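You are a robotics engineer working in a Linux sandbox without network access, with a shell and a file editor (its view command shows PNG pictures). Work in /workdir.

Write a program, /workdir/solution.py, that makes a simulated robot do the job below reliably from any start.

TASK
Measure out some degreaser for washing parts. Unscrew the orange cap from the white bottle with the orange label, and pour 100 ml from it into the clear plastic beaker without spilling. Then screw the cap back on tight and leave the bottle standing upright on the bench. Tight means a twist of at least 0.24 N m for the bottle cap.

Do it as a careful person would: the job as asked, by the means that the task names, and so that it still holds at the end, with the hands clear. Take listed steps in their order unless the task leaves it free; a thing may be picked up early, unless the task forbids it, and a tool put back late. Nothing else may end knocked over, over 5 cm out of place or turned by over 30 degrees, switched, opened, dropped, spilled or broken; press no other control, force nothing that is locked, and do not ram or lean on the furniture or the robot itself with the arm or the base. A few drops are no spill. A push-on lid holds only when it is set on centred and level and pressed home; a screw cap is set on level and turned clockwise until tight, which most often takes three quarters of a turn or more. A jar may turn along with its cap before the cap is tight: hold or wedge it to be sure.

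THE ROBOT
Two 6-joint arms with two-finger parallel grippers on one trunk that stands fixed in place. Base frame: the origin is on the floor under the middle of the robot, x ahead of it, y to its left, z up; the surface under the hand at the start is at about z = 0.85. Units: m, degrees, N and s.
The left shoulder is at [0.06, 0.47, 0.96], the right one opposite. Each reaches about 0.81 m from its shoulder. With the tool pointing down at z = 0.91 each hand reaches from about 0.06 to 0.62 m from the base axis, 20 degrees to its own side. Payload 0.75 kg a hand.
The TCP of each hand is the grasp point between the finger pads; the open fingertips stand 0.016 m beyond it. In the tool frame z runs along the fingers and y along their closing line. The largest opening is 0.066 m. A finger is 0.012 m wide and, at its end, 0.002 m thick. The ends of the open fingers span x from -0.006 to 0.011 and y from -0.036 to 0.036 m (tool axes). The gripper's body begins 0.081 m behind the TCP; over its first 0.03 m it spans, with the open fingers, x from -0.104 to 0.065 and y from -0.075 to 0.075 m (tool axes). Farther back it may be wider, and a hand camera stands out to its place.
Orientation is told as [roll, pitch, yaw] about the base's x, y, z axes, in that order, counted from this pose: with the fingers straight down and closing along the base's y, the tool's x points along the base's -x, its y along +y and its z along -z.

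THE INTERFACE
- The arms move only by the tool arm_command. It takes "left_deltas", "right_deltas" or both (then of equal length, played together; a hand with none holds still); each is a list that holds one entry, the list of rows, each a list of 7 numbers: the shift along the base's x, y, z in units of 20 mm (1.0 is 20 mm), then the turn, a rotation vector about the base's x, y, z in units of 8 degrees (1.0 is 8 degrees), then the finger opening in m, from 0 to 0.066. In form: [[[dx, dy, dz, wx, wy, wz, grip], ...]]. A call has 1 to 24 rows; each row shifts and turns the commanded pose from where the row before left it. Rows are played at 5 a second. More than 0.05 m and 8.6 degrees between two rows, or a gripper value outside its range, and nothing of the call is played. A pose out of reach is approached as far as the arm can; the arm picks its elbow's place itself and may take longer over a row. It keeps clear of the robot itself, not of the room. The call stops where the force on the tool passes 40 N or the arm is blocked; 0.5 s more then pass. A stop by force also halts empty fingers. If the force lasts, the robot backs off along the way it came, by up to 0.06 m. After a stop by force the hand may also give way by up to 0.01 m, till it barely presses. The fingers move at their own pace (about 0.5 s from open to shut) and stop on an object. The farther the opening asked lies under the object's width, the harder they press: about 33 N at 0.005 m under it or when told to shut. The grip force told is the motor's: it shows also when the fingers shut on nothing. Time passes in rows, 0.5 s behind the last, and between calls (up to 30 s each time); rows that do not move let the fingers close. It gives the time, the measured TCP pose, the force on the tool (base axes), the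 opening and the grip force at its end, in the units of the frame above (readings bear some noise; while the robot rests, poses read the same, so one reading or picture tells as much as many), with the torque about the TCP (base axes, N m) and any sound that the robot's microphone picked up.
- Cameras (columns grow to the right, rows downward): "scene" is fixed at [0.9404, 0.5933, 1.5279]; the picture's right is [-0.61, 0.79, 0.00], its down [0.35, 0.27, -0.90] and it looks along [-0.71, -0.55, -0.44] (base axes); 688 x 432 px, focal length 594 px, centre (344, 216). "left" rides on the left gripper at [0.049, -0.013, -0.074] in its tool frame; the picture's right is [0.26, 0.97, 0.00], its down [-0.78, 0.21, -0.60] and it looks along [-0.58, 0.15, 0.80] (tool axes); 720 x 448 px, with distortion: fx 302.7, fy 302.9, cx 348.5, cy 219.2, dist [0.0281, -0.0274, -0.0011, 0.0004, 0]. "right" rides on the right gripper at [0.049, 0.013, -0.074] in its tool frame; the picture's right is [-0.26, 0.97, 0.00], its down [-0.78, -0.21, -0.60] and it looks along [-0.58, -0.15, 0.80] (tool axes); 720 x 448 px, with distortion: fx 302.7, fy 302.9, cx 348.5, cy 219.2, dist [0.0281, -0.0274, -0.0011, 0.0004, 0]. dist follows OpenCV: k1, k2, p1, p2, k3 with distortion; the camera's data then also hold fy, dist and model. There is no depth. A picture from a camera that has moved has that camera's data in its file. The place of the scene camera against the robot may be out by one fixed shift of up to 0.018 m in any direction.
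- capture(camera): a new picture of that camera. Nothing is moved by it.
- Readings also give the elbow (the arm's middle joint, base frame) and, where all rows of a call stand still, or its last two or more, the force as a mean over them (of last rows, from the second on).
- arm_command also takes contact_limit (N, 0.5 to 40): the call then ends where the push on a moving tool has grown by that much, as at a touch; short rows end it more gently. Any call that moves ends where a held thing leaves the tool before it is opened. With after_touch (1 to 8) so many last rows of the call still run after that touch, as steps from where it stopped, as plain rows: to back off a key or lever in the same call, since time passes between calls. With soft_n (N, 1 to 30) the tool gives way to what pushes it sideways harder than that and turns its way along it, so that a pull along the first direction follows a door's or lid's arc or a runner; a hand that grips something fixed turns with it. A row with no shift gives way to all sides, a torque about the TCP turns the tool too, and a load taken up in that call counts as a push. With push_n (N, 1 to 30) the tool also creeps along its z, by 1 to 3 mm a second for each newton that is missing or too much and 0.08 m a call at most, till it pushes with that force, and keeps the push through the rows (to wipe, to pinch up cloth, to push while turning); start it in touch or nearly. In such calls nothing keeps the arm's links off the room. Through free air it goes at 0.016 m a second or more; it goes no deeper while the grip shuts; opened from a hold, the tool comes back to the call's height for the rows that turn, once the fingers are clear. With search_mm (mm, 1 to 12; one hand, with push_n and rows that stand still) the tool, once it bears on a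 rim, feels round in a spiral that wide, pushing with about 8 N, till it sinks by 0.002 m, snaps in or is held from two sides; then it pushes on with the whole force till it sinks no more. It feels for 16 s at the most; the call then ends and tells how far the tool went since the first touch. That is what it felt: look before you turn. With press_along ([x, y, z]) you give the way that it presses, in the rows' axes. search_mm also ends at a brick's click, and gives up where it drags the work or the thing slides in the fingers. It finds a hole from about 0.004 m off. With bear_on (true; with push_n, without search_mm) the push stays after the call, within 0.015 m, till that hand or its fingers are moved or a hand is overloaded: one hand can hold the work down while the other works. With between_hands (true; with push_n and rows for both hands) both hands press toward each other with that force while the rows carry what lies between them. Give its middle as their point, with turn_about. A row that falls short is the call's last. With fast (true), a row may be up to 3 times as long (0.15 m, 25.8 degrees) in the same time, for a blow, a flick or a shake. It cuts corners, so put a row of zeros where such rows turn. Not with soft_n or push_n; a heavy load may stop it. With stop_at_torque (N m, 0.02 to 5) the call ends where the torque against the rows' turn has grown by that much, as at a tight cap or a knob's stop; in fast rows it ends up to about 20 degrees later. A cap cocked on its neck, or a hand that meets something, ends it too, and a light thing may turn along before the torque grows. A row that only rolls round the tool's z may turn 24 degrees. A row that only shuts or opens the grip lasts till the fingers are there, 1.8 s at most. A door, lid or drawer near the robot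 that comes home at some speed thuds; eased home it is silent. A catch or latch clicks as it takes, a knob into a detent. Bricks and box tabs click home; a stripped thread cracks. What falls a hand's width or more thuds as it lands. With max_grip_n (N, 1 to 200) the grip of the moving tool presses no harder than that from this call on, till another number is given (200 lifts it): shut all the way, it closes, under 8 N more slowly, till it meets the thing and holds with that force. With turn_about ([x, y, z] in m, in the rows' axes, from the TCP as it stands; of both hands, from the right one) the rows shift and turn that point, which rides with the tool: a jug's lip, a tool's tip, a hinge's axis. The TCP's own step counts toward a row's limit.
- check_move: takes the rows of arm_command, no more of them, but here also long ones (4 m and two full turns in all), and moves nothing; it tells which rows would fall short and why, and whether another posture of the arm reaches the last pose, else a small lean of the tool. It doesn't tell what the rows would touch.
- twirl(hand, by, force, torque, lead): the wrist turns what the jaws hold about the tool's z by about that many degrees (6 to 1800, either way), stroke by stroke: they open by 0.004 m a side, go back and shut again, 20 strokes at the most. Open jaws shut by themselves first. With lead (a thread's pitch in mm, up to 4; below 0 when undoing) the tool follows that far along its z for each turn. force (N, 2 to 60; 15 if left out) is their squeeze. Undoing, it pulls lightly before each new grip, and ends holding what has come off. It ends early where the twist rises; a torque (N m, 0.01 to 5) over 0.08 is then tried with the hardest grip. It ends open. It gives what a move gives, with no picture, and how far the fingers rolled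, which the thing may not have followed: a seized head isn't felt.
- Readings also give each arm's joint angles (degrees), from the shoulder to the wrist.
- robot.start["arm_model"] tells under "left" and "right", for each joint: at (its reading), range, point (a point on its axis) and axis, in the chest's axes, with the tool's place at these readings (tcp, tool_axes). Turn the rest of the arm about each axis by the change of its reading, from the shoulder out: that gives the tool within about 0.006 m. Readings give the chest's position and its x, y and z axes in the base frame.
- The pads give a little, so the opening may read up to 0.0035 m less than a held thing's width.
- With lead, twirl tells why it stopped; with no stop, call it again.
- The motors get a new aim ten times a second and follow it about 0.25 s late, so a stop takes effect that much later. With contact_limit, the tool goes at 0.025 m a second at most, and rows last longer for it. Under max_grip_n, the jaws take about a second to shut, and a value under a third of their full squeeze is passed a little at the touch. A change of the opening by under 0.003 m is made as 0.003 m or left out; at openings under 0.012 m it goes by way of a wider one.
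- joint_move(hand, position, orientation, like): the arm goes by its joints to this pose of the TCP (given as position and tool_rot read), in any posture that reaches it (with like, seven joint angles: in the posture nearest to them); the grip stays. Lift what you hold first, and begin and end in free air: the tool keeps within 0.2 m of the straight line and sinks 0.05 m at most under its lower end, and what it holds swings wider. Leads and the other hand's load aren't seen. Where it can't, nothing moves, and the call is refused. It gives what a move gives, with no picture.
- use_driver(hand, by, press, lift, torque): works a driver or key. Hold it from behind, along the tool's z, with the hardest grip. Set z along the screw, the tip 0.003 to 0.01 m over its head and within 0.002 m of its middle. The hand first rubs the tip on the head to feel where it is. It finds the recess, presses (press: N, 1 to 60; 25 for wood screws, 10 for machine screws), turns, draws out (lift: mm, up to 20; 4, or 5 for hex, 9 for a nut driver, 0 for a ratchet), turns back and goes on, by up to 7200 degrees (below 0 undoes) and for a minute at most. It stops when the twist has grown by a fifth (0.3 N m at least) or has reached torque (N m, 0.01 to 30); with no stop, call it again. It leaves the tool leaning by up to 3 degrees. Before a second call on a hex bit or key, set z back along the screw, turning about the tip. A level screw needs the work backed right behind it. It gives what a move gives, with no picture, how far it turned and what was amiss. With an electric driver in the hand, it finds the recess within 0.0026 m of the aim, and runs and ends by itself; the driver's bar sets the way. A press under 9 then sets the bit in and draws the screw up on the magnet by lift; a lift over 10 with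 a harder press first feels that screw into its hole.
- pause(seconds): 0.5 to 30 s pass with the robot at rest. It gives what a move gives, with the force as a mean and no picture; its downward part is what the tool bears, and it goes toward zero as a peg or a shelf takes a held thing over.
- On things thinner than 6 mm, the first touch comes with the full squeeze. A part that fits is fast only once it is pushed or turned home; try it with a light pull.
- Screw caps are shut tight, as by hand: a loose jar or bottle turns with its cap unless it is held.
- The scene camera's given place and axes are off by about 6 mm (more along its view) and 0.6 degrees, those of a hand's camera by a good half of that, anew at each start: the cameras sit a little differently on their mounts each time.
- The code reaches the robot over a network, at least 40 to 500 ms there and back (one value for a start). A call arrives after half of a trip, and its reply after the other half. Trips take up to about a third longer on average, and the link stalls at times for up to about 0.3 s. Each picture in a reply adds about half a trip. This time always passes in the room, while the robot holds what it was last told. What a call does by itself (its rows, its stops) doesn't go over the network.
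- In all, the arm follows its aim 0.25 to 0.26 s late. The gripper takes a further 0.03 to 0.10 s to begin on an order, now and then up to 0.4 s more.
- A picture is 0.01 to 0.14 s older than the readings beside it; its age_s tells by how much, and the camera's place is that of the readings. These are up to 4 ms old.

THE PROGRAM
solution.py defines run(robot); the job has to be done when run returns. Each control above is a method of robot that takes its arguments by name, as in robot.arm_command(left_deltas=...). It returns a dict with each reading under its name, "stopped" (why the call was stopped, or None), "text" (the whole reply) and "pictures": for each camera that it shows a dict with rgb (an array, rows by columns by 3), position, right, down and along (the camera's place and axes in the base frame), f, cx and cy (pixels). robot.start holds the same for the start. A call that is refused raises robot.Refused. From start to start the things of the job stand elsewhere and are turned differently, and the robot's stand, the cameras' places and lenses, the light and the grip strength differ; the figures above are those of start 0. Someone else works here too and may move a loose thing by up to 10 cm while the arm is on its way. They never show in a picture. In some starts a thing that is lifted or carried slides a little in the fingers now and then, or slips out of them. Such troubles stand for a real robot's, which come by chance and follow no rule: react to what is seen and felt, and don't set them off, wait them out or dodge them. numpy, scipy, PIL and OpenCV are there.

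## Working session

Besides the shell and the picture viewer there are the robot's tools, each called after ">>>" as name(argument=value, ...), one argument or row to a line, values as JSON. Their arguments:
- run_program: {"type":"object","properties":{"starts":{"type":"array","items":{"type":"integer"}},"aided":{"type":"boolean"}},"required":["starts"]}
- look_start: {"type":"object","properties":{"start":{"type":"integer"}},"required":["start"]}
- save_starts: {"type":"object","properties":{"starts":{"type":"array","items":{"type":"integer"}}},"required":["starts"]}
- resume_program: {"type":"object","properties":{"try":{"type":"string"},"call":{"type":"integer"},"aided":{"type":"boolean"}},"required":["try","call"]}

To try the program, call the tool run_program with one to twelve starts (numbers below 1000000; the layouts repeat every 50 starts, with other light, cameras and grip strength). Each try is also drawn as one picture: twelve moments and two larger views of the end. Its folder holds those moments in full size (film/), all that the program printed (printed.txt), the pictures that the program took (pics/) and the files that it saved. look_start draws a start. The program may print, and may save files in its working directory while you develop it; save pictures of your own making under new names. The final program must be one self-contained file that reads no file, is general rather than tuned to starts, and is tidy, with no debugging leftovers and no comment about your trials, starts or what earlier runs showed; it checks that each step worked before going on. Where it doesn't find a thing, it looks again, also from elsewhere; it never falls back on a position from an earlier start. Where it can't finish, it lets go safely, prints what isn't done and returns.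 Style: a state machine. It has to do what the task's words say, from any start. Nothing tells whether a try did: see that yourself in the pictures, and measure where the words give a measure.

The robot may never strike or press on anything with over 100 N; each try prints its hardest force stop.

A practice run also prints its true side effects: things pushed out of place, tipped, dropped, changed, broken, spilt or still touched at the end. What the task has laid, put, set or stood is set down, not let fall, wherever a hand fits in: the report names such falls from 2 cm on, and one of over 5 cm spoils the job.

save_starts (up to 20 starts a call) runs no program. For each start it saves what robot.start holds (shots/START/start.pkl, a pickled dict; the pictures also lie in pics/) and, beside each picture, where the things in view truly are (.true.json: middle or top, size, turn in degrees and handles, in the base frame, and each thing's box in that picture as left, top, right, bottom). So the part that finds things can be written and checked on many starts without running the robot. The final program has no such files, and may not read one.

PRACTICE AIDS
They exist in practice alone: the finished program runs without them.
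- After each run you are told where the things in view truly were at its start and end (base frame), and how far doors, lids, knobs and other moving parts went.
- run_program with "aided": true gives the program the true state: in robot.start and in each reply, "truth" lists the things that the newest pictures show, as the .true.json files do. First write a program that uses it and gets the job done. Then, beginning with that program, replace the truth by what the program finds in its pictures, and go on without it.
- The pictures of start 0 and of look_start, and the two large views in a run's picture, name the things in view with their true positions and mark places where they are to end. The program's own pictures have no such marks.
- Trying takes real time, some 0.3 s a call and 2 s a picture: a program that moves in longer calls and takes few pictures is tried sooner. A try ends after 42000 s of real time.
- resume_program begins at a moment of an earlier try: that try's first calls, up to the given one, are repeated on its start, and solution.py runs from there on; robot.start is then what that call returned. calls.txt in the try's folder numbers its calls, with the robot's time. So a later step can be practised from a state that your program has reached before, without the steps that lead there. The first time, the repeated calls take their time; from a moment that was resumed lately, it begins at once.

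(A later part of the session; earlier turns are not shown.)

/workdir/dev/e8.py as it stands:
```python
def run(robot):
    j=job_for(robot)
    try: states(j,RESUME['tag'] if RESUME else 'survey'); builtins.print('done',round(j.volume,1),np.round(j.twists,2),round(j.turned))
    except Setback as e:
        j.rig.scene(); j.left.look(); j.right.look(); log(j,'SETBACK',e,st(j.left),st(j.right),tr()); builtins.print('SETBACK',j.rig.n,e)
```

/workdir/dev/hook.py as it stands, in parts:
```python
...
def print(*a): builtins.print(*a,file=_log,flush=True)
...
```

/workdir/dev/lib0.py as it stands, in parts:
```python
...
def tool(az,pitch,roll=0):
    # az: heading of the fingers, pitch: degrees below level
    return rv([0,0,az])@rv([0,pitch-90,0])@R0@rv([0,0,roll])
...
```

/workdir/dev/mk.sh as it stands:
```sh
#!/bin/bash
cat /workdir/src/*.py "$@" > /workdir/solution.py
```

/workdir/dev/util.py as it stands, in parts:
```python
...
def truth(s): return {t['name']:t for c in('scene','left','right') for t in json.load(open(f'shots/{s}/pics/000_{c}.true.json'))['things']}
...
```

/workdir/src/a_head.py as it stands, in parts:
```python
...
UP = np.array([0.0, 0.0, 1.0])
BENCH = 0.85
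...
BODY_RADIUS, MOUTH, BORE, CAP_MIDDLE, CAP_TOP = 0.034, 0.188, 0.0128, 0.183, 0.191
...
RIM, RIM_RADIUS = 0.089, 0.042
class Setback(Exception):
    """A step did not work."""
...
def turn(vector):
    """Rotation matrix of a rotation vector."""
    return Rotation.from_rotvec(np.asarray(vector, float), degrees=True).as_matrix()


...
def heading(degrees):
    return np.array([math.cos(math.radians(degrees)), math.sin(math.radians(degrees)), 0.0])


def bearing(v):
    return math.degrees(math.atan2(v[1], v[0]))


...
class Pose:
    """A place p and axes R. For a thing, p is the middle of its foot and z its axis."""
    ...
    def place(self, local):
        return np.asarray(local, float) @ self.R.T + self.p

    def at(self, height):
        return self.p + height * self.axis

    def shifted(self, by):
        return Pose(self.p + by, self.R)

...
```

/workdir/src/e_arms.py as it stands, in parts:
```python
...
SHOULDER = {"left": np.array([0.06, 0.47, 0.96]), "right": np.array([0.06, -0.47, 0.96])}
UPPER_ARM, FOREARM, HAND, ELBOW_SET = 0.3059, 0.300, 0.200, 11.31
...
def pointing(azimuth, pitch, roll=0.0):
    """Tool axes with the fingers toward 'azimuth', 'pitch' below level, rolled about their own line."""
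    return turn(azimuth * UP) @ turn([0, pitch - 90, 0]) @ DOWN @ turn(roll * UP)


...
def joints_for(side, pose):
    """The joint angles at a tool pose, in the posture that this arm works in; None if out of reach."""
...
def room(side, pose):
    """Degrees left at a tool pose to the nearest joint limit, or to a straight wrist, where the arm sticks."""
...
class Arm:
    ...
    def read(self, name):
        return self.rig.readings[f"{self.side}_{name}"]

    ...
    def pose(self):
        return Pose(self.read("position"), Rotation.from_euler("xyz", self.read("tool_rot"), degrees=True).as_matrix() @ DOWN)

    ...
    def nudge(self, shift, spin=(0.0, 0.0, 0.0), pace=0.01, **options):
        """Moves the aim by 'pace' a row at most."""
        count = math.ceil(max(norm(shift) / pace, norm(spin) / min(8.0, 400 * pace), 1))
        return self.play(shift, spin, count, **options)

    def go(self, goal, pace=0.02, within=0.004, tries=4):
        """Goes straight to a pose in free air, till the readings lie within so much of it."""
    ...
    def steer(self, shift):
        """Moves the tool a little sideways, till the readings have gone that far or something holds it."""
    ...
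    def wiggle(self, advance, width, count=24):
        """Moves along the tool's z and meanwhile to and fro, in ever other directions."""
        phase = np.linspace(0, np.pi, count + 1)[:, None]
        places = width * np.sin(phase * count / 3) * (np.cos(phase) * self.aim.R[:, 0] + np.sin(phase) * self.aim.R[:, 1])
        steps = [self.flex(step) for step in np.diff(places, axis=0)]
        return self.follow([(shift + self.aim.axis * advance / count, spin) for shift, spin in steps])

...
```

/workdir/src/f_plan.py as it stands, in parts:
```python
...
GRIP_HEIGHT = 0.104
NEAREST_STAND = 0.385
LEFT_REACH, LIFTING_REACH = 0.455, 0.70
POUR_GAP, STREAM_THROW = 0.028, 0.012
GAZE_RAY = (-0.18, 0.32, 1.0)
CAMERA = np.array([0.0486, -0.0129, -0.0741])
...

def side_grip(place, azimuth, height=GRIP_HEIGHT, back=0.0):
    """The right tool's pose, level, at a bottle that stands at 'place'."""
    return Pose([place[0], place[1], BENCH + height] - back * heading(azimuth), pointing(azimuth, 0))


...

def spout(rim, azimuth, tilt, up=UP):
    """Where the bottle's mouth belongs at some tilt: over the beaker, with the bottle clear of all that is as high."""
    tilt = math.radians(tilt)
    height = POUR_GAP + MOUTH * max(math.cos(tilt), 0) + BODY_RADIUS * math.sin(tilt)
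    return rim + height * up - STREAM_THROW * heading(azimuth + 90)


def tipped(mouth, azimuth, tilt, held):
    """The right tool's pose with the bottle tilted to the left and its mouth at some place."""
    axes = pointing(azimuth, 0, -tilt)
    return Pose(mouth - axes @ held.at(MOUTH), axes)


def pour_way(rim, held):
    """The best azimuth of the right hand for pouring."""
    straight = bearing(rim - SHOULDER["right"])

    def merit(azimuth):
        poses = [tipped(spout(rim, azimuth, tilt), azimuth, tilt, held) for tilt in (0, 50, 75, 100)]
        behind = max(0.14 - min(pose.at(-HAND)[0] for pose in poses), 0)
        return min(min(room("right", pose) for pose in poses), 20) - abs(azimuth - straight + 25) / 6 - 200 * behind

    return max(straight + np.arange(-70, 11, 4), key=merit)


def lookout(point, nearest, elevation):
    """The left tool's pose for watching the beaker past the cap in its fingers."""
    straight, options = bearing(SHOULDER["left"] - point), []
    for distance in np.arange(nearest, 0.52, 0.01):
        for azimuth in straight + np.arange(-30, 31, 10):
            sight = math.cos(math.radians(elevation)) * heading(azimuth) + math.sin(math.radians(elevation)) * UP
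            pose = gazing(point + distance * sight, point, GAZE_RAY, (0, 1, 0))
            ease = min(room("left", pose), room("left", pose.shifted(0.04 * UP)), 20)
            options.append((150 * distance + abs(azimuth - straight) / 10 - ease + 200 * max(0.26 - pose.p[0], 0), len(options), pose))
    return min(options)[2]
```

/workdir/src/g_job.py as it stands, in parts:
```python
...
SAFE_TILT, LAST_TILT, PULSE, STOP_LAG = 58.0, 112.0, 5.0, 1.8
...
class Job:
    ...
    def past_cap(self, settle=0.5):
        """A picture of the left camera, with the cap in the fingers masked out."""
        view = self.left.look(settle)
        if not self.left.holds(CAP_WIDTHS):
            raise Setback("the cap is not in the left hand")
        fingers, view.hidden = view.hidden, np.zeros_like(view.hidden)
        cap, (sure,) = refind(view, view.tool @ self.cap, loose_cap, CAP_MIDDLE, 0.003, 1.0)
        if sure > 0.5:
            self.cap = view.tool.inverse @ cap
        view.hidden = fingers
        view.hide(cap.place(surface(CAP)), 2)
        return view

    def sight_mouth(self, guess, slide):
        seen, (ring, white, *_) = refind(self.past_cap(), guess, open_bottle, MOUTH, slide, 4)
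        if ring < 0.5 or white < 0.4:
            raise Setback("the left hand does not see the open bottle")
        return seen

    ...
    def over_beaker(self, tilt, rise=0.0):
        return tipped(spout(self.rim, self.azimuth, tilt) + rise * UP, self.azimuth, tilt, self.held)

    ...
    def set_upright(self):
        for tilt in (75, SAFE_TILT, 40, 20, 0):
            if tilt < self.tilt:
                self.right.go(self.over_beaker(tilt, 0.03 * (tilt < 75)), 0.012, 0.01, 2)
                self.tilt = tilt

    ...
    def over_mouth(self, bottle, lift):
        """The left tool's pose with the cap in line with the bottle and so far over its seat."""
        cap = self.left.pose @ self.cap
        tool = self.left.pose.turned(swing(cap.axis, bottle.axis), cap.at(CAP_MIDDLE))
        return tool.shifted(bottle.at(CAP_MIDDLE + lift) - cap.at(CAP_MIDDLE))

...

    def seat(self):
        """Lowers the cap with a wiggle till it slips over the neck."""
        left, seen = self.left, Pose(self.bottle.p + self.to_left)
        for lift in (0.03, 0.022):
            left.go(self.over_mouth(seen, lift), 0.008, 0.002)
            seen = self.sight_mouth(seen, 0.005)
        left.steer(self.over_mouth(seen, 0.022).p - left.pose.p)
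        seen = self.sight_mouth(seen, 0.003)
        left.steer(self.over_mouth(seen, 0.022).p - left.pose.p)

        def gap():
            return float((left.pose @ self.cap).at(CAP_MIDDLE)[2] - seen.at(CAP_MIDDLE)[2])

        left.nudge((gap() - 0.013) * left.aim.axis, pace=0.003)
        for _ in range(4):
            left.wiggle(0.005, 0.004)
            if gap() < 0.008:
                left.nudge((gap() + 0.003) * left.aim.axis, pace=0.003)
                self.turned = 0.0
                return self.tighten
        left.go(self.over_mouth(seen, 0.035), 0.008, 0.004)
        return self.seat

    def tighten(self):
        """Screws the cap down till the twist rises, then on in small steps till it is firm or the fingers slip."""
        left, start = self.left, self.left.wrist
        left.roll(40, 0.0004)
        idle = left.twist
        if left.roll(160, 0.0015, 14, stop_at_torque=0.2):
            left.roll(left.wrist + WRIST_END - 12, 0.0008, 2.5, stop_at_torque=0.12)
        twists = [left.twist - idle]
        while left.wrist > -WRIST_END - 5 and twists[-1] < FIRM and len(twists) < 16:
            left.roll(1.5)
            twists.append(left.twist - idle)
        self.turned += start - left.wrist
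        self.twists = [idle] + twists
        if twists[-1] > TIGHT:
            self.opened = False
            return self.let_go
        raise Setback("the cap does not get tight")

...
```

```bash
cd /workdir && python - <<'E'
import re
p='src/f_plan.py'; s=open(p).read()
s=s.replace("POUR_GAP, STREAM_THROW = 0.028, 0.012\n","""STREAM_THROW = 0.012
# (tilt, height of the mouth over the rim): as low as bottle and hand allow, since a long stream scatters.
SPOUT = ((0, 0.216), (20, 0.21), (40, 0.175), (58, 0.122), (66, 0.082), (70, 0.062), (75, 0.05), (82, 0.039), (90, 0.032), (100, 0.028))
""")
a=s.index("def spout("); b=s.index("def tipped(")
s=s[:a]+'''def spout(rim, azimuth, tilt):
    """Where the bottle's mouth belongs at some tilt."""
    return rim + np.interp(tilt, *np.transpose(SPOUT)) * UP - STREAM_THROW * heading(azimuth + 90)


'''+s[b:]
a=s.index("def pour_way("); b=s.index("def lookout(")
s=s[:a]+'''def pour_way(rim, held):
    """The best azimuth of the right hand for pouring. The bottle's foot swings low, so it keeps to the bench's free front."""
    straight = bearing(rim - SHOULDER["right"])

    def merit(azimuth):
        poses = [tipped(spout(rim, azimuth, tilt), azimuth, tilt, held) for tilt in (0, 50, 75, 100)]
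        behind = max(0.14 - min(pose.at(-HAND)[0] for pose in poses), 0)
        beyond = max((poses[-1] @ held).p[0] - max(rim[0] - 0.03, FREE_FRONT), 0)
        return min(min(room("right", pose) for pose in poses), 20) - abs(azimuth - straight + 25) / 6 - 200 * behind - 600 * beyond

    return max(straight + np.arange(-70, 11, 2), key=merit)


'''+s[b:]
s=s.replace("NEAREST_STAND = 0.385\n","NEAREST_STAND, FREE_FRONT = 0.385, 0.44\n")
s=s.replace('''def side_grip(place, azimuth, height=GRIP_HEIGHT, back=0.0):
    """The right tool's pose, level, at a bottle that stands at 'place'."""
    return Pose([place[0], place[1], BENCH + height] - back * heading(azimuth), pointing(azimuth, 0))''',
'''def side_grip(place, azimuth, height=GRIP_HEIGHT, back=0.0):
    """The right tool's pose at a bottle that stands at 'place'. Far back it dips, as its camera looks upward."""
    return Pose([place[0], place[1], BENCH + height] - back * heading(azimuth), pointing(azimuth, 15 * (back > 0.1)))''')
open(p,'w').write(s)

p='src/g_job.py'; s=open(p).read()
a=s.index("    def seat(self):"); b=s.index("    def tighten(self):")
s=s[:a]+'''    def seat(self):
        """Lowers the cap with a wiggle till it slips over the neck. Where it lands on the rim, the next try aims off."""
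        left, seen = self.left, Pose(self.bottle.p + self.to_left)
        allowance = np.zeros(3)

        def miss(lift):
            return self.over_mouth(seen, lift).p - left.pose.p

        def gap():
            return float((left.pose @ self.cap).at(CAP_MIDDLE)[2] - seen.at(CAP_MIDDLE)[2])

        for attempt in range(10):
            for lift in (0.03, 0.022):
                left.go(self.over_mouth(seen, lift).shifted(allowance), 0.008, 0.002)
                seen = self.sight_mouth(seen, 0.005)
            left.steer(miss(0.022) + allowance)
            seen = self.sight_mouth(seen, 0.003)
            left.steer(miss(0.022) + allowance)
            left.nudge((gap() - 0.013) * left.aim.axis, pace=0.003)
            for _ in range(3):
                left.wiggle(0.005, 0.004)
                if gap() < 0.008:
                    left.nudge((gap() + 0.003) * left.aim.axis, pace=0.003)
                    self.turned = 0.0
                    return self.tighten
            seen = self.sight_mouth(seen, 0.003)
            allowance = 0.5 * allowance + miss(gap()) * [0.7, 0.7, 0] + 0.0004 * min(attempt, 4) * heading(137 * attempt)
        raise Setback("the cap does not go onto the neck")

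'''+s[b:]
s=s.replace('''            self.cap = view.tool.inverse @ cap
        view.hidden = fingers''','''            found = view.tool.inverse @ cap
            self.cap = self.cap.shifted(found.at(CAP_MIDDLE) - self.cap.at(CAP_MIDDLE))
        view.hidden = fingers''')
s=s.replace('''        for tilt in (75, SAFE_TILT, 40, 20, 0):
            if tilt < self.tilt:
                self.right.go(self.over_beaker(tilt, 0.03 * (tilt < 75)), 0.012, 0.01, 2)''','''        for tilt in (75, 66, SAFE_TILT, 40, 20, 0):
            if tilt < self.tilt:
                self.right.go(self.over_beaker(tilt, min(0.001 * (85 - tilt), 0.03)), 0.012, 0.008, 2)''')
open(p,'w').write(s)
E
cat > /tmp/q.py <<'E'
for f in sorted(__import__('glob').glob('src/[a-f]_*.py')): exec(open(f).read())
exec(open('dev/util.py').read())
np.set_printoptions(precision=0, suppress=True, linewidth=200)
held=Pose([GRIP_HEIGHT,0,0],turn([0,-90,0]))
for s in range(30):
    rim=np.array([*truth(s)['wash beaker']['centre'][:2],BENCH+RIM]); az=pour_way(rim,held)
    P=[tipped(spout(rim,az,t),az,t,held) for t in (0,50,75,100)]
    print(s,rim[:2]*1000,f'az {az:.0f} room',np.array([room('right',p) for p in P]),'wristx',np.array([p.at(-HAND)[0]*1000 for p in P]),'q75',joints_for('right',P[2]))
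E
python /tmp/q.py
```

```text
0 [ 512. -183.] az -10 room [37. 40. 34. 36.] wristx [313. 302. 299. 299.] q75 [  44.   21.    0.  125.   58.  -71. -103.]
1 [ 409. -107.] az 8 room [41. 41. 34. 36.] wristx [213. 222. 224. 224.] q75 [ 56.  17.   0. 133.  52. -71. -98.]
2 [473. -75.] az -10 room [27. 30. 28. 29.] wristx [274. 263. 260. 259.] q75 [  60.   29.    0.  110.   74.  -77. -114.]
3 [ 523. -265.] az -10 room [45. 45. 37. 39.] wristx [324. 313. 310. 309.] q75 [ 31.  17.   0. 134.  45. -68. -95.]
4 [ 319. -140.] az 26 room [40. 29. 25. 25.] wristx [144. 172. 180. 180.] q75 [ 53.   7.   0. 153.  29. -73. -84.]
5 [361.  15.] az 22 room [42. 47. 41. 42.] wristx [180. 205. 211. 212.] q75 [  65.   24.    0.  119.   49.  -64. -102.]
6 [ 361. -236.] az -0 room [33. 25. 20. 20.] wristx [161. 161. 161. 161.] q75 [ 55.   5.   0. 158.  56. -80. -89.]
7 [541. -56.] az -9 room [27. 35. 35. 29.] wristx [342. 331. 329. 328.] q75 [  53.   35.    0.   97.   70.  -70. -119.]
8 [ 399. -227.] az 10 room [39. 29. 25. 25.] wristx [204. 215. 217. 218.] q75 [ 37.   7.   0. 153.  29. -73. -84.]
9 [ 539. -210.] az -10 room [41. 44. 38. 39.] wristx [340. 329. 326. 326.] q75 [  37.   22.    0.  124.   52.  -67. -101.]
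10 [ 487. -203.] az -10 room [37. 38. 32. 33.] wristx [288. 277. 274. 274.] q75 [  44.   18.    0.  132.   58.  -73. -100.]
11 [ 463. -146.] az -7 room [33. 35. 30. 32.] wristx [263. 255. 253. 253.] q75 [  53.   20.    0.  127.   64.  -75. -104.]
12 [ 457. -153.] az -5 room [35. 36. 31. 32.] wristx [257. 251. 249. 249.] q75 [  52.   19.    0.  130.   61.  -74. -102.]
13 [ 447. -133.] az -3 room [35. 36. 31. 33.] wristx [247. 243. 242. 242.] q75 [  54.   19.    0.  129.   61.  -74. -102.]
14 [ 499. -142.] az -9 room [33. 37. 33. 34.] wristx [300. 289. 287. 286.] q75 [  50.   24.    0.  120.   64.  -72. -107.]
15 [ 537. -127.] az -10 room [32. 39. 35. 36.] wristx [338. 327. 324. 323.] q75 [  47.   28.    0.  111.   64.  -70. -111.]
16 [ 334. -157.] az 23 room [39. 28. 24. 24.] wristx [154. 179. 186. 186.] q75 [ 50.   7.   0. 154.  29. -73. -84.]
17 [ 408. -119.] az 9 room [43. 42. 35. 37.] wristx [213. 223. 226. 226.] q75 [ 54.  16.   0. 136.  48. -70. -96.]
18 [ 367. -280.] az -14 room [24. 25. 20. 20.] wristx [170. 154. 150. 150.] q75 [ 59.   5.   0. 158.  74. -85. -92.]
19 [ 347. -159.] az 21 room [40. 30. 26. 26.] wristx [165. 188. 194. 195.] q75 [ 48.   8.   0. 152.  29. -72. -84.]
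20 [ 424. -251.] az 3 room [42. 30. 26. 26.] wristx [225. 228. 229. 229.] q75 [ 34.   8.   0. 152.  33. -73. -86.]
21 [ 501. -259.] az -10 room [43. 42. 34. 36.] wristx [302. 290. 287. 287.] q75 [ 34.  15.   0. 137.  48. -71. -95.]
22 [ 496. -203.] az -11 room [37. 38. 32. 34.] wristx [297. 285. 282. 282.] q75 [  44.   19.    0.  130.   58.  -73. -101.]
23 [ 435. -185.] az 1 room [42. 41. 33. 35.] wristx [235. 237. 237. 237.] q75 [ 47.  13.   0. 141.  48. -72. -94.]
24 [341. -96.] az 27 room [48. 39. 35. 35.] wristx [168. 198. 205. 206.] q75 [ 54.  12.   0. 143.  29. -68. -87.]
25 [ 457. -162.] az -6 room [35. 36. 31. 32.] wristx [257. 250. 248. 248.] q75 [  52.   18.    0.  131.   61.  -74. -101.]
26 [ 577. -163.] az -9 room [37. 45. 41. 40.] wristx [378. 367. 365. 364.] q75 [  39.   29.    0.  111.   56.  -64. -108.]
27 [452. -43.] az -5 room [28. 33. 30. 31.] wristx [252. 247. 245. 245.] q75 [  62.   29.    0.  110.   72.  -75. -114.]
28 [ 419. -214.] az 5 room [45. 34. 30. 30.] wristx [221. 227. 229. 229.] q75 [ 40.  10.   0. 148.  37. -72. -88.]
29 [441. -32.] az -1 room [30. 35. 32. 33.] wristx [241. 240. 239. 239.] q75 [  63.   29.    0.  111.   70.  -73. -113.]
```

```bash
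cd /workdir && dev/mk.sh dev/hook.py dev/e8.py && python -c "import solution" && rm -f log.txt
```

```text
(no output)
```

>>> run_program(
  starts=[1,2,3,5,6,7,8,9],
  aided=true,
)

```text
start 1: the program ran to its end; ended at 368 s after 273 calls; force stops 0; side effects: none; picture: runs/039_start1/film.png
truly, at the start (base frame, m): degreaser bottle middle [0.439, 0.112, 0.944], turned -83.0 degrees; wash beaker middle [0.409, -0.107, 0.895], turned -31.0 degrees; bottle cap middle [0.439, 0.112, 1.033], turned -83.0 degrees; microfibre cloth middle [0.38, -0.562, 0.853], its own corners [[0.27, -0.467, 0.854], [0.285, -0.669, 0.853], [0.489, -0.657, 0.855], [0.476, -0.452, 0.856]], 100% lying open; nail brush middle [0.52, -0.42, 0.867], turned -5.0 degrees; lock ring middle [0.55, -0.33, 0.9], turned -90.0 degrees; yellow harness brake connector middle [0.549, 0.189, 0.865], turned -60.0 degrees; blue-ringed harness throttle connector middle [0.559, 0.203, 0.868], turned -80.0 degrees; green harness display connector middle [0.57, 0.201, 0.876], turned -59.0 degrees; yellow-ringed harness brake connector middle [0.557, 0.228, 0.864], turned -121.0 degrees; wiring harness middle [0.545, 0.239, 0.857], turned 163.0 degrees; sponge middle [0.48, -0.73, 0.866]; harness branch middle [0.579, 0.249, 0.869]; harness branch middle [0.582, 0.244, 0.865]; harness cable middle [0.59, 0.219, 0.859]; harness branch middle [0.583, 0.247, 0.858]
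truly, at the end (base frame, m): degreaser bottle middle [0.392, 0.177, 0.944], turned -72.0 degrees; wash beaker middle [0.409, -0.107, 0.895], turned -31.0 degrees; bottle cap middle [0.392, 0.177, 1.034], turned 7.0 degrees; yellow harness brake connector middle [0.549, 0.189, 0.865], turned -60.0 degrees; green harness display connector middle [0.57, 0.201, 0.876], turned -59.0 degrees; yellow-ringed harness brake connector middle [0.557, 0.228, 0.864], turned -121.0 degrees; wiring harness middle [0.545, 0.239, 0.857], turned 163.0 degrees; right brake handle middle [0.613, 0.106, 0.862], turned to -0.0 degrees (shut 0.0, open 22.0); harness main connector middle [0.594, 0.188, 0.856], turned 56.0 degrees; harness branch middle [0.579, 0.249, 0.869]; harness cable middle [0.59, 0.219, 0.859]; harness branch middle [0.582, 0.244, 0.865]; harness branch middle [0.583, 0.247, 0.858]; harness branch middle [0.589, 0.24, 0.859]; left brake handle middle [0.633, -0.012, 0.862], turned to -0.0 degrees (shut 0.0, open 22.0); brake lever lead middle [0.649, 0.058, 0.855]
truly, parts that move: left brake handle turns from 0 (shut) to 22 (open) degrees: -0 at the start, -0 to -0 on the way, -0 at the end; right brake handle turns from 0 (shut) to 22 (open) degrees: -0 at the start, -0 to -0 on the way, -0 at the end; left barrel adjuster turns from 0 (shut) to 1800 (open) degrees: 0 at the start, 0 to 0 on the way, 0 at the end
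done 98.8 [ 0.05 -0.21  0.2   0.28  0.25  0.31  0.32  0.36  0.34  0.34  0.4 ] 268

start 2: the program ran to its end; ended at 141 s after 104 calls; force stops 1, the hardest at 40 N; side effects: degreaser/cap is still touched; picture: runs/039_start2/film.png
truly, at the start (base frame, m): degreaser bottle middle [0.408, 0.056, 0.944], turned -26.0 degrees; wash beaker middle [0.473, -0.075, 0.895], turned -170.0 degrees; bottle cap middle [0.408, 0.056, 1.033], turned -26.0 degrees; yellow harness brake connector middle [0.599, 0.189, 0.865], turned -60.0 degrees; blue-ringed harness throttle connector middle [0.609, 0.203, 0.868], turned -80.0 degrees; green harness display connector middle [0.62, 0.201, 0.876], turned -59.0 degrees; yellow-ringed harness brake connector middle [0.607, 0.228, 0.864], turned -121.0 degrees; wiring harness middle [0.595, 0.239, 0.857], turned 163.0 degrees; harness branch middle [0.629, 0.249, 0.869]; harness branch middle [0.632, 0.244, 0.865]; harness branch middle [0.633, 0.247, 0.858]; harness cable middle [0.64, 0.218, 0.859]
truly, at the end (base frame, m): degreaser bottle middle [0.392, 0.131, 0.944], turned -6.0 degrees; wash beaker middle [0.473, -0.075, 0.895], turned -170.0 degrees; bottle cap middle [0.305, 0.449, 1.157], turned -64.0 degrees; right brake lever middle [0.725, 0.13, 0.865], turned -90.0 degrees; test lead plug middle [0.591, 0.566, 0.855], turned 96.0 degrees
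truly, parts that move: left brake handle turns from 0 (shut) to 22 (open) degrees: -0 at the start, -0 to -0 on the way, -0 at the end; right brake handle turns from 0 (shut) to 22 (open) degrees: -0 at the start, -0 to -0 on the way, -0 at the end; left barrel adjuster turns from 0 (shut) to 1800 (open) degrees: 0 at the start, 0 to 0 on the way, 0 at the end
SETBACK 104 the right arm was stopped on its way

start 3: the program ran to its end; ended at 214 s after 178 calls; force stops 0; side effects: degreaser is still touched; degreaser/cap is still touched; picture: runs/039_start3/film.png
truly, at the start (base frame, m): degreaser bottle middle [0.497, 0.041, 0.944], turned -64.0 degrees; wash beaker middle [0.523, -0.265, 0.895], turned -128.0 degrees; bottle cap middle [0.497, 0.041, 1.033], turned -64.0 degrees; handlebar display middle [0.483, 0.9, 0.865], turned -90.0 degrees
truly, at the end (base frame, m): degreaser bottle middle [0.527, -0.275, 1.092], turned -118.0 degrees; wash beaker middle [0.523, -0.265, 0.895], turned -128.0 degrees; bottle cap middle [0.426, -0.092, 0.994], turned 12.0 degrees; lock ring middle [0.65, -0.33, 0.9], turned -90.0 degrees; nail brush middle [0.62, -0.42, 0.867], turned -5.0 degrees; left brake handle middle [0.733, -0.013, 0.862], turned to -0.0 degrees (shut 0.0, open 22.0); right brake handle middle [0.713, 0.105, 0.862], turned to -0.0 degrees (shut 0.0, open 22.0); yellow harness brake connector middle [0.649, 0.189, 0.865], turned -60.0 degrees; microfibre cloth middle [0.48, -0.562, 0.853], its own corners [[0.37, -0.467, 0.854], [0.384, -0.669, 0.853], [0.588, -0.657, 0.855], [0.575, -0.452, 0.856]], 100% lying open; left brake lever middle [0.752, 0.052, 0.865], turned -90.0 degrees; brake lever lead middle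 [0.749, 0.058, 0.855]; tin lid middle [0.85, -0.33, 0.876], turned -80.0 degrees; green harness display connector middle [0.67, 0.201, 0.876], turned -59.0 degrees; grease tin middle [0.85, -0.33, 0.864], turned -80.0 degrees; left brake plug middle [0.768, 0.076, 0.854], turned 26.0 degrees; harness main connector middle [0.694, 0.187, 0.856], turned 56.0 degrees
truly, parts that move: left brake handle turns from 0 (shut) to 22 (open) degrees: -0 at the start, -0 to -0 on the way, -0 at the end; right brake handle turns from 0 (shut) to 22 (open) degrees: -0 at the start, -0 to -0 on the way, -0 at the end
SETBACK 177 joint_move was refused: it found no way there; nothing moved

start 5: the program ran to its end; ended at 20 s after 14 calls; force stops 0; side effects: none; picture: runs/039_start5/film.png
truly, at the start (base frame, m): degreaser bottle middle [0.38, 0.169, 0.944], turned 26.0 degrees; wash beaker middle [0.361, 0.015, 0.895], turned 126.0 degrees; bottle cap middle [0.38, 0.169, 1.033], turned 26.0 degrees; microfibre cloth middle [0.43, -0.512, 0.853], its own corners [[0.32, -0.417, 0.854], [0.335, -0.619, 0.853], [0.539, -0.607, 0.855], [0.526, -0.402, 0.856]], 100% lying open; nail brush middle [0.57, -0.37, 0.867], turned -5.0 degrees; yellow harness brake connector middle [0.599, 0.239, 0.865], turned -60.0 degrees; wiring harness middle [0.595, 0.289, 0.857], turned 163.0 degrees; yellow-ringed harness brake connector middle [0.607, 0.278, 0.864], turned -121.0 degrees; blue-ringed harness throttle connector middle [0.609, 0.253, 0.868], turned -80.0 degrees; green harness display connector middle [0.62, 0.251, 0.876], turned -59.0 degrees; sponge middle [0.53, -0.68, 0.866]; harness branch middle [0.629, 0.299, 0.869]; harness branch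 middle [0.632, 0.294, 0.865]; harness branch middle [0.633, 0.297, 0.858]
truly, at the end (base frame, m): degreaser bottle middle [0.38, 0.169, 0.944], turned 26.0 degrees; wash beaker middle [0.361, 0.015, 0.895], turned 126.0 degrees; bottle cap middle [0.38, 0.169, 1.033], turned 26.0 degrees; yellow harness brake connector middle [0.599, 0.239, 0.865], turned -60.0 degrees; left brake handle middle [0.683, 0.038, 0.862], turned to -0.0 degrees (shut 0.0, open 22.0); lock ring middle [0.6, -0.28, 0.9], turned -90.0 degrees
truly, parts that move: left brake handle turns from 0 (shut) to 22 (open) degrees: -0 at the start, -0 to -0 on the way, -0 at the end
SETBACK 14 the right hand has no way to the bottle

start 6: the program ran to its end; ended at 476 s after 284 calls; force stops 0; side effects: degreaser is still touched; degreaser/cap is still touched; picture: runs/039_start6/film.png
truly, at the start (base frame, m): degreaser bottle middle [0.463, 0.0, 0.944], turned 153.0 degrees; wash beaker middle [0.361, -0.236, 0.895], turned -129.0 degrees; bottle cap middle [0.463, 0.0, 1.033], turned 153.0 degrees; lock ring middle [0.55, -0.33, 0.9], turned -90.0 degrees; yellow harness brake connector middle [0.549, 0.189, 0.865], turned -60.0 degrees; blue-ringed harness throttle connector middle [0.559, 0.203, 0.868], turned -80.0 degrees; green harness display connector middle [0.57, 0.201, 0.876], turned -59.0 degrees; yellow-ringed harness brake connector middle [0.557, 0.228, 0.864], turned -121.0 degrees; wiring harness middle [0.545, 0.239, 0.857], turned 163.0 degrees; nail brush middle [0.52, -0.42, 0.867], turned -5.0 degrees; harness branch middle [0.579, 0.249, 0.869]; harness branch middle [0.582, 0.244, 0.865]; harness main connector middle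 [0.594, 0.188, 0.856], turned 56.0 degrees; right brake handle middle [0.613, 0.106, 0.862], turned to -0.0 degrees (shut 0.0, open 22.0); harness cable middle [0.59, 0.219, 0.859]; harness branch middle [0.583, 0.247, 0.858]
truly, at the end (base frame, m): degreaser bottle middle [0.374, 0.156, 0.944], turned 177.0 degrees; wash beaker middle [0.361, -0.236, 0.895], turned -129.0 degrees; bottle cap middle [0.376, 0.154, 1.046], turned 146.0 degrees; yellow harness brake connector middle [0.549, 0.189, 0.865], turned -60.0 degrees; blue-ringed harness throttle connector middle [0.559, 0.203, 0.868], turned -80.0 degrees; green harness display connector middle [0.57, 0.201, 0.876], turned -59.0 degrees; yellow-ringed harness brake connector middle [0.557, 0.228, 0.864], turned -121.0 degrees; wiring harness middle [0.545, 0.239, 0.857], turned 163.0 degrees; harness branch middle [0.579, 0.249, 0.869]; harness branch middle [0.582, 0.244, 0.865]; harness cable middle [0.59, 0.219, 0.859]; harness main connector middle [0.594, 0.188, 0.856], turned 56.0 degrees; harness branch middle [0.583, 0.247, 0.858]; harness branch middle [0.589, 0.24, 0.859]; right brake handle middle [0.613, 0.106, 0.862], turned to -0.0 degrees (shut 0.0, open 22.0); brake lever lead middle [0.649, 0.058, 0.855]
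truly, parts that move: right brake handle turns from 0 (shut) to 22 (open) degrees: -0 at the start, -0 to -0 on the way, -0 at the end; left brake handle turns from 0 (shut) to 22 (open) degrees: -0 at the start, -0 to -0 on the way, -0 at the end; left barrel adjuster turns from 0 (shut) to 1800 (open) degrees: 0 at the start, 0 to 0 on the way, 0 at the end; right barrel adjuster turns from 0 (shut) to 1800 (open) degrees: 0 at the start, 0 to 0 on the way, 0 at the end
SETBACK 284 the left hand does not see the open bottle

start 7: the program ran to its end; ended at 196 s after 197 calls; force stops 0; side effects: degreaser is still touched; degreaser/cap is still touched; picture: runs/039_start7/film.png
truly, at the start (base frame, m): degreaser bottle middle [0.476, 0.086, 0.944], turned 72.0 degrees; wash beaker middle [0.541, -0.056, 0.895], turned 170.0 degrees; bottle cap middle [0.476, 0.086, 1.033], turned 72.0 degrees
truly, at the end (base frame, m): degreaser bottle middle [0.54, -0.055, 1.083], turned 43.0 degrees; wash beaker middle [0.541, -0.056, 0.895], turned 170.0 degrees; bottle cap middle [0.413, 0.033, 0.973], turned -172.0 degrees; left brake handle middle [0.733, -0.012, 0.862], turned to -0.0 degrees (shut 0.0, open 22.0); yellow harness brake connector middle [0.649, 0.189, 0.865], turned -60.0 degrees; green harness display connector middle [0.67, 0.201, 0.876], turned -59.0 degrees; right brake handle middle [0.713, 0.106, 0.862], turned to -0.0 degrees (shut 0.0, open 22.0); left brake lever middle [0.752, 0.052, 0.865], turned -90.0 degrees; yellow-ringed harness brake connector middle [0.657, 0.228, 0.864], turned -121.0 degrees; wiring harness middle [0.645, 0.239, 0.857], turned 163.0 degrees; brake lever lead middle [0.749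, 0.058, 0.855]; harness main connector middle [0.694, 0.188, 0.856], turned 56.0 degrees; lock ring middle [0.65, -0.33, 0.9], turned -90.0 degrees; left brake plug middle [0.768, 0.076, 0.854], turned 26.0 degrees; harness cable middle [0.69, 0.219, 0.859]; harness branch middle [0.679, 0.249, 0.869]
truly, parts that move: left brake handle turns from 0 (shut) to 22 (open) degrees: -0 at the start, -0 to -0 on the way, -0 at the end; right brake handle turns from 0 (shut) to 22 (open) degrees: -0 at the start, -0 to -0 on the way, -0 at the end; left barrel adjuster turns from 0 (shut) to 1800 (open) degrees: 0 at the start, 0 to 0 on the way, 0 at the end
SETBACK 196 joint_move was refused: it found no way there; nothing moved

start 8: the program ran to its end; ended at 267 s after 188 calls; force stops 0; side effects: degreaser tipped; degreaser is still touched; degreaser/cap is still touched; picture: runs/039_start8/film.png
truly, at the start (base frame, m): degreaser bottle middle [0.487, -0.032, 0.944], turned -137.0 degrees; wash beaker middle [0.399, -0.227, 0.895], turned 59.0 degrees; bottle cap middle [0.487, -0.032, 1.033], turned -137.0 degrees; test lead plug middle [0.541, 0.516, 0.855], turned 96.0 degrees; lock ring middle [0.55, -0.38, 0.9], turned -90.0 degrees
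truly, at the end (base frame, m): degreaser bottle middle [0.425, -0.329, 0.969], turned -161.0 degrees; wash beaker middle [0.399, -0.227, 0.895], turned 59.0 degrees; bottle cap middle [0.31, -0.098, 0.964], turned -49.0 degrees; lock ring middle [0.55, -0.38, 0.9], turned -90.0 degrees; nail brush middle [0.52, -0.47, 0.867], turned -5.0 degrees; microfibre cloth middle [0.38, -0.612, 0.853], its own corners [[0.27, -0.517, 0.854], [0.284, -0.719, 0.853], [0.488, -0.707, 0.855], [0.475, -0.502, 0.856]], 100% lying open; tin lid middle [0.75, -0.38, 0.876], turned -80.0 degrees; grease tin middle [0.75, -0.38, 0.864], turned -80.0 degrees; charging plug middle [0.63, -0.603, 0.856], turned 97.0 degrees; bike battery middle [0.765, -0.51, 0.895], turned -90.0 degrees; yellow-ringed harness brake connector middle [0.557, 0.178, 0.864], turned -121.0 degrees; harness cable middle [0.59, 0.168, 0.859]; right brake lever middle [0.675, 0.08, 0.865], turned -90.0 degrees
truly, parts that move: left brake handle turns from 0 (shut) to 22 (open) degrees: -0 at the start, -0 to -0 on the way, -0 at the end; left barrel adjuster turns from 0 (shut) to 1800 (open) degrees: 0 at the start, 0 to 0 on the way, 0 at the end; right brake handle turns from 0 (shut) to 22 (open) degrees: -0 at the start, -0 to -0 on the way, -0 at the end; right barrel adjuster turns from 0 (shut) to 1800 (open) degrees: 0 at the start, 0 to 0 on the way, 0 at the end
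SETBACK 188 the level does not reach the dose

start 9: the program ran to its end; ended at 288 s after 203 calls; force stops 0; side effects: degreaser is still touched; degreaser/cap is still touched; picture: runs/039_start9/film.png
truly, at the start (base frame, m): degreaser bottle middle [0.425, 0.138, 0.944], turned -125.0 degrees; wash beaker middle [0.539, -0.21, 0.895], turned 43.0 degrees; bottle cap middle [0.425, 0.138, 1.033], turned -125.0 degrees; microfibre cloth middle [0.48, -0.512, 0.853], its own corners [[0.37, -0.417, 0.854], [0.385, -0.619, 0.853], [0.589, -0.607, 0.855], [0.576, -0.402, 0.856]], 100% lying open; nail brush middle [0.62, -0.37, 0.867], turned -5.0 degrees
truly, at the end (base frame, m): degreaser bottle middle [0.539, -0.214, 1.081], turned 178.0 degrees; wash beaker middle [0.539, -0.21, 0.895], turned 43.0 degrees; bottle cap middle [0.418, -0.104, 0.962], turned -57.0 degrees; lock ring middle [0.65, -0.28, 0.9], turned -90.0 degrees; nail brush middle [0.62, -0.37, 0.867], turned -5.0 degrees; left brake handle middle [0.733, 0.038, 0.862], turned to -0.0 degrees (shut 0.0, open 22.0); microfibre cloth middle [0.48, -0.512, 0.853], its own corners [[0.37, -0.417, 0.854], [0.385, -0.619, 0.853], [0.589, -0.607, 0.855], [0.576, -0.402, 0.856]], 100% lying open; tin lid middle [0.85, -0.28, 0.876], turned -80.0 degrees; grease tin middle [0.85, -0.28, 0.864], turned -80.0 degrees; right brake handle middle [0.713, 0.156, 0.862], turned to -0.0 degrees (shut 0.0, open 22.0); left brake lever middle [0.752, 0.102, 0.865], turned -90.0 degrees; brake lever lead middle [0.749, 0.108, 0.855]; charging plug middle [0.73, -0.503, 0.856], turned 97.0 degrees; bike battery middle [0.865, -0.41, 0.895], turned -90.0 degrees; yellow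 harness brake connector middle [0.649, 0.239, 0.865], turned -60.0 degrees; green harness display connector middle [0.67, 0.251, 0.876], turned -59.0 degrees
truly, parts that move: right brake handle turns from 0 (shut) to 22 (open) degrees: -0 at the start, -0 to -0 on the way, -0 at the end; left brake handle turns from 0 (shut) to 22 (open) degrees: -0 at the start, -0 to -0 on the way, -0 at the end
SETBACK 202 joint_move was refused: it found no way there; nothing moved
```

```bash
cd /workdir; tail -12 runs/039_start2/log.txt | cut -c1-420; echo; tail -5 runs/039_start5/log.txt | cut -c1-330; echo; grep gauge runs/039_start8/log.txt | cut -c1-70 | tail -32
```

```text
[58 t=80.1] sight_cap in tool [ 0.9491 -3.243  33.5366] [ 0.0049 -0.0029 -1.    ] cam=[-0.9599  1.49    2.9687] 0.53 left p=[0.3737 0.1553 1.0756] aim-p=[-3.  1.  9.] w=0.066 q=[44.9, 13.5, 0.0, 69.5, 0.4, 91.6, -164.8]
[62 t=85.0] sight_cap in tool [ 0.1558  0.5347 23.4498] [ 0.0014 -0.0005 -1.    ] cam=[-0.8794  1.6146  3.0239] 0.54 left p=[0.3773 0.1572 1.0653] aim-p=[-1.  2.  6.] w=0.066 q=[44.3, 13.5, 0.0, 71.4, 0.7, 89.7, -165.6]
[70 t=94.5] sight_cap in tool [-1.3338 -0.6203  0.6937] [ 0.0019  0.0046 -1.    ] cam=[-0.8794  1.6146  3.0239] 0.54 left p=[0.3798 0.1533 1.043 ] aim-p=[-1.  1.  8.] w=0.066 q=[44.3, 14.2, 0.0, 74.7, 0.9, 85.6, -165.7]
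[78 t=103.4] sight_cap in tool [-0.8069 -1.8572  2.4513] [ 0.0015  0.0048 -1.    ] cam=[-0.8794  1.6146  3.0239] 0.54 left p=[0.3784 0.1525 1.0445] aim-p=[-2.  1. 19.] w=0.066 q=[44.5, 14.1, 0.0, 74.6, 0.9, 85.9, -165.3]
[83 t=109.0] sight_cap in tool [0.2382 0.4302 1.6519] [-0.0004 -0.0023 -1.    ] cam=[-0.8794  1.6146  3.0239] 0.54 left p=[0.3787 0.1547 1.0437] aim-p=[-3.  4. 17.] w=0.066 q=[44.4, 14.0, 0.0, 74.9, 0.5, 85.8, -165.3]
[84 t=111.9] take_cap left p=[0.3777 0.1546 1.0437] aim-p=[-2.  4. 17.] w=0.0317 q=[44.5, 13.8, 0.0, 75.1, 0.6, 85.8, -165.2] gf=32.5 tle=[0.385, 0.14, 0.946]/8/-4 cap=[0.377, 0.149, 1.035]/8/-4 ker=[0.473, -0.075, 0.895]/0/-170
[90 t=122.9] sight_mouth cap [-0.8079 -0.423   2.7812] [-0.0004 -0.0023] mouth in cap [ -1.6191  -2.3324 161.6136] [ 0.0092 -0.0098] tle=[0.382, 0.142, 0.946]/7/-4 cap=[0.376, 0.153, 1.063]/6/-33 ker=[0.473, -0.075, 0.895]/0/-170
== 90 t=122.9 carry
[93 t=127.1] check_beaker [ 0.4608 -0.0667  0.9504] to_room=[ 0.009  -0.0038  0.    ]
[98 t=134.2] lift right p=[0.3711 0.1556 1.0085] aim-p=[ 0. -4. 37.] w=0.063 q=[66.7, 39.9, 0.0, 78.7, 22.5, -30.6, -20.1]
  [99] !! arm_command ['stops so far: 1, the hardest at 40 N', 'stopped in row 5 (right hand): the held thing left the tool; the commanded pose is now the measured one']
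[104 t=140.1] SETBACK the right arm was stopped on its way left p=[0.3028 0.4492 1.1649] aim-p=[-3.  1.  5.] w=0.0317 q=[5.5, -24.1, 0.0, 93.8, -0.7, 101.5, 95.5] right p=[0.3684 0.1486 1.0676] aim-p=[-0.  0.  0.] w=0.0 q=[66.7, 34.1, 0.0, 78.6, 24.8, -27.2, -22.9] tle=[0.392, 0.131, 0.944]/0/-6 cap=[0.305, 0.449, 1.157]/10/-64 ker=[0.473, -0.075, 0.895]/0/-170

[2 t=1.8] survey [0.3946 0.1551 0.85  ] [0.3601 0.0222 0.9599] tle=[0.38, 0.169, 0.944]/0/26 cap=[0.38, 0.169, 1.033]/0/26 ker=[0.361, 0.015, 0.895]/0/126
== 2 t=1.8 approach
[9 t=13.0] check_beaker [0.3473 0.0332 0.9601] to_room=[ 0.013  -0.0113  0.    ]
[14 t=19.0] SETBACK the right hand has no way to the bottle left p=[0.3145 0.2737 1.2169] aim-p=[-4.  1.  8.] w=0.0659 q=[25.5, -19.2, 0.0, 85.1, 19.8, 88.1, -29.7] right p=[ 0.278  -0.0085  1.027 ] aim-p=[1. 0. 6.] w=0.0659 q=[71.2, 4.1, 0.0, 122.0, 40.7, -26.3, -33.0] tle=[0.38, 0.169, 0.944]/0/26 cap=[0.38, 0.169, 1.033]/0/26

[121 t=140.5] gauge tilt 58.0/57.8 V=0.0 off=[2. 2. 2.] rim=[ 0.3955 -
[123 t=142.3] gauge tilt 62.0/60.9 V=0.0 off=[ 2. -3.  3.] rim=[ 0.393
[125 t=144.0] gauge tilt 65.5/64.5 V=0.0 off=[ 1. -2.  0.] rim=[ 0.393
[127 t=145.6] gauge tilt 68.6/67.5 V=0.0 off=[-0.  0.  1.] rim=[ 0.394
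[129 t=147.1] gauge tilt 71.2/70.4 V=0.0 off=[ 0. -1. -0.] rim=[ 0.392
[131 t=148.5] gauge tilt 73.6/72.6 V=0.0 off=[-0. -0.  2.] rim=[ 0.392
[133 t=149.9] gauge tilt 75.6/75.0 V=0.0 off=[-0. -0.  3.] rim=[ 0.392
[135 t=151.3] gauge tilt 77.4/76.9 V=0.0 off=[-0. -0.  3.] rim=[ 0.391
[137 t=152.7] gauge tilt 79.0/78.3 V=0.0 off=[-1. -0.  3.] rim=[ 0.391
[139 t=154.0] gauge tilt 80.4/79.9 V=0.0 off=[-1.  0.  2.] rim=[ 0.392
[141 t=155.6] gauge tilt 81.6/81.1 V=121.8 off=[-1.  1.  2.] rim=[ 0.3
[144 t=159.6] gauge tilt 76.6/76.5 V=19.8 off=[-1. -2. -0.] rim=[ 0.39
[147 t=168.1] gauge tilt 76.6/76.5 V=0.0 off=[-1. -2. -0.] rim=[ 0.392
[150 t=176.7] gauge tilt 76.6/76.3 V=0.0 off=[-1. -1. -1.] rim=[ 0.392
[154 t=186.1] gauge tilt 77.2/77.1 V=27.1 off=[-1. -1. -0.] rim=[ 0.39
[157 t=194.7] gauge tilt 77.2/77.3 V=28.6 off=[-1. -3. -2.] rim=[ 0.39
[160 t=203.2] gauge tilt 77.2/77.1 V=29.1 off=[-1. -1. -1.] rim=[ 0.39
[163 t=211.8] gauge tilt 77.2/77.0 V=30.3 off=[-1. -1. -1.] rim=[ 0.39
[167 t=221.2] gauge tilt 77.8/77.8 V=38.4 off=[-1. -1. -2.] rim=[ 0.39
[170 t=230.0] gauge tilt 77.8/77.7 V=41.1 off=[-1. -0. -1.] rim=[ 0.39
[174 t=239.4] gauge tilt 78.4/78.2 V=45.2 off=[-1.  0. -1.] rim=[ 0.39
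[178 t=248.9] gauge tilt 79.0/79.0 V=52.1 off=[-2.  1. -1.] rim=[ 0.39
[181 t=257.5] gauge tilt 79.0/78.7 V=55.0 off=[-1.  0. -0.] rim=[ 0.39
```

```bash
cd /workdir && grep -A60 "== .* offer" runs/039_start6/log.txt | sed 's/ker=.*//' | cut -c1-210; tail -3 runs/039_start7/log.txt | cut -c1-420
```

```text
== 233 t=380.0 offer
[237 t=385.8] sight_mouth cap [-0.8635  0.1178  4.7096] [ 0.0043 -0.0007] mouth in cap [ -0.6377   4.1067 126.3282] [0.0882 0.0387] tle=[0.374, 0.155, 0.944]/0/177 cap=[0.367, 0.152, 1.096]/5/147 
[240 t=390.2] sight_mouth cap [-1.5189 -0.3031  4.2714] [ 0.0043 -0.0007] mouth in cap [ -0.1591   1.2145 142.3612] [-0.0033 -0.0049] tle=[0.374, 0.155, 0.944]/0/177 cap=[0.374, 0.154, 1.08]/0/147 
== 240 t=390.2 seat
[244 t=395.5] sight_mouth cap [-1.6871 -0.3651  4.4556] [ 0.0043 -0.0007] mouth in cap [ -0.5804   1.0155 156.2429] [-0.0339  0.0687] tle=[0.374, 0.156, 0.944]/0/177 cap=[0.374, 0.152, 1.066]/4/147 
[250 t=403.6] sight_mouth cap [-1.7176 -0.5175  4.5279] [ 0.0043 -0.0007] mouth in cap [ -0.7706  -0.0214 164.5717] [ 0.011  -0.0037] tle=[0.374, 0.156, 0.944]/0/177 cap=[0.375, 0.155, 1.058]/1/147 
[253 t=407.3] sight_mouth cap [-1.7024 -0.3572  4.1539] [ 0.0043 -0.0007] mouth in cap [  0.2857  -0.0225 163.8221] [ 0.006  -0.0032] tle=[0.374, 0.156, 0.944]/0/177 cap=[0.374, 0.155, 1.059]/0/147 
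   wiggle [0.3707 0.149  1.0626] [9.4, -8.6, 3.1] tle=[0.374, 0.156, 0.944]/0/177 cap=[0.374, 0.154, 1.047]/1/147 
   wiggle [0.3694 0.1486 1.0626] [4.0, -5.5, 2.9] tle=[0.375, 0.155, 0.944]/0/177 cap=[0.373, 0.153, 1.047]/2/147 
   wiggle [0.3697 0.1488 1.0627] [10.5, -8.4, 16.1] tle=[0.375, 0.155, 0.944]/0/177 cap=[0.373, 0.153, 1.047]/3/147 
[259 t=429.1] sight_mouth cap [-2.1369 -0.5533  4.7651] [ 0.0043 -0.0007] mouth in cap [  1.2272   2.2398 176.2575] [ 0.0598 -0.0024] tle=[0.375, 0.155, 0.944]/0/177 cap=[0.373, 0.154, 1.046]/2/147 
[263 t=434.6] sight_mouth cap [-1.4132 -0.3493  4.1072] [ 0.0043 -0.0007] mouth in cap [ -2.5992  -2.192  156.4164] [-0.0172 -0.004 ] tle=[0.374, 0.156, 0.944]/0/177 cap=[0.379, 0.156, 1.066]/2/147 
[268 t=441.4] sight_mouth cap [-1.978  -0.4694  4.166 ] [ 0.0043 -0.0007] mouth in cap [ -1.4881  -1.1905 165.9852] [-0.0028  0.0033] tle=[0.374, 0.156, 0.944]/0/177 cap=[0.377, 0.155, 1.056]/1/147 
[270 t=444.0] sight_mouth cap [-1.4957 -0.3867  4.1837] [ 0.0043 -0.0007] mouth in cap [ -1.2345  -0.9782 165.479 ] [-0.0016  0.0026] tle=[0.374, 0.156, 0.944]/0/177 cap=[0.376, 0.155, 1.057]/1/147 
   wiggle [0.3742 0.1495 1.0621] [10.5, -10.0, 4.0] tle=[0.374, 0.156, 0.944]/0/177 cap=[0.378, 0.154, 1.046]/1/147 
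   wiggle [0.3746 0.1493 1.0624] [7.0, -7.0, 5.4] tle=[0.374, 0.156, 0.944]/0/177 cap=[0.378, 0.154, 1.047]/2/147 
   wiggle [0.373  0.1487 1.0626] [12.4, -12.3, 16.7] tle=[0.374, 0.156, 0.944]/0/177 cap=[0.376, 0.153, 1.047]/2/146 
[284 t=475.0] SETBACK the left hand does not see the open bottle left p=[0.3725 0.1492 1.0625] aim-p=[-1.  3.  5.] w=0.0322 q=[44.6, 14.0, 0.0, 71.3, 2.5, 89.4, 163.4] right p=[0.3722 0.1594 0.9396] aim-p=[-1. 
[183 t=183.3] gauge tilt 84.7/85.8 V=100.1 off=[-0.  0. -2.] rim=[ 0.5316 -0.0412  0.9476]
== 183 t=183.3 put_back
[196 t=196.2] SETBACK joint_move was refused: it found no way there; nothing moved left p=[0.4039 0.0324 0.9832] aim-p=[ 0. -1. 12.] w=0.0322 q=[57.5, 17.9, 0.0, 90.2, -27.2, 36.5, -60.4] right p=[ 0.5251 -0.049   1.102 ] aim-p=[-2. -1. 15.] w=0.0634 q=[59.3, 37.8, 0.0, 63.6, 85.2, -68.7, -79.2] tle=[0.54, -0.055, 1.083]/3/43 cap=[0.413, 0.033, 0.973]/40/-172 ker=[0.541, -0.056, 0.895]/0/170
```

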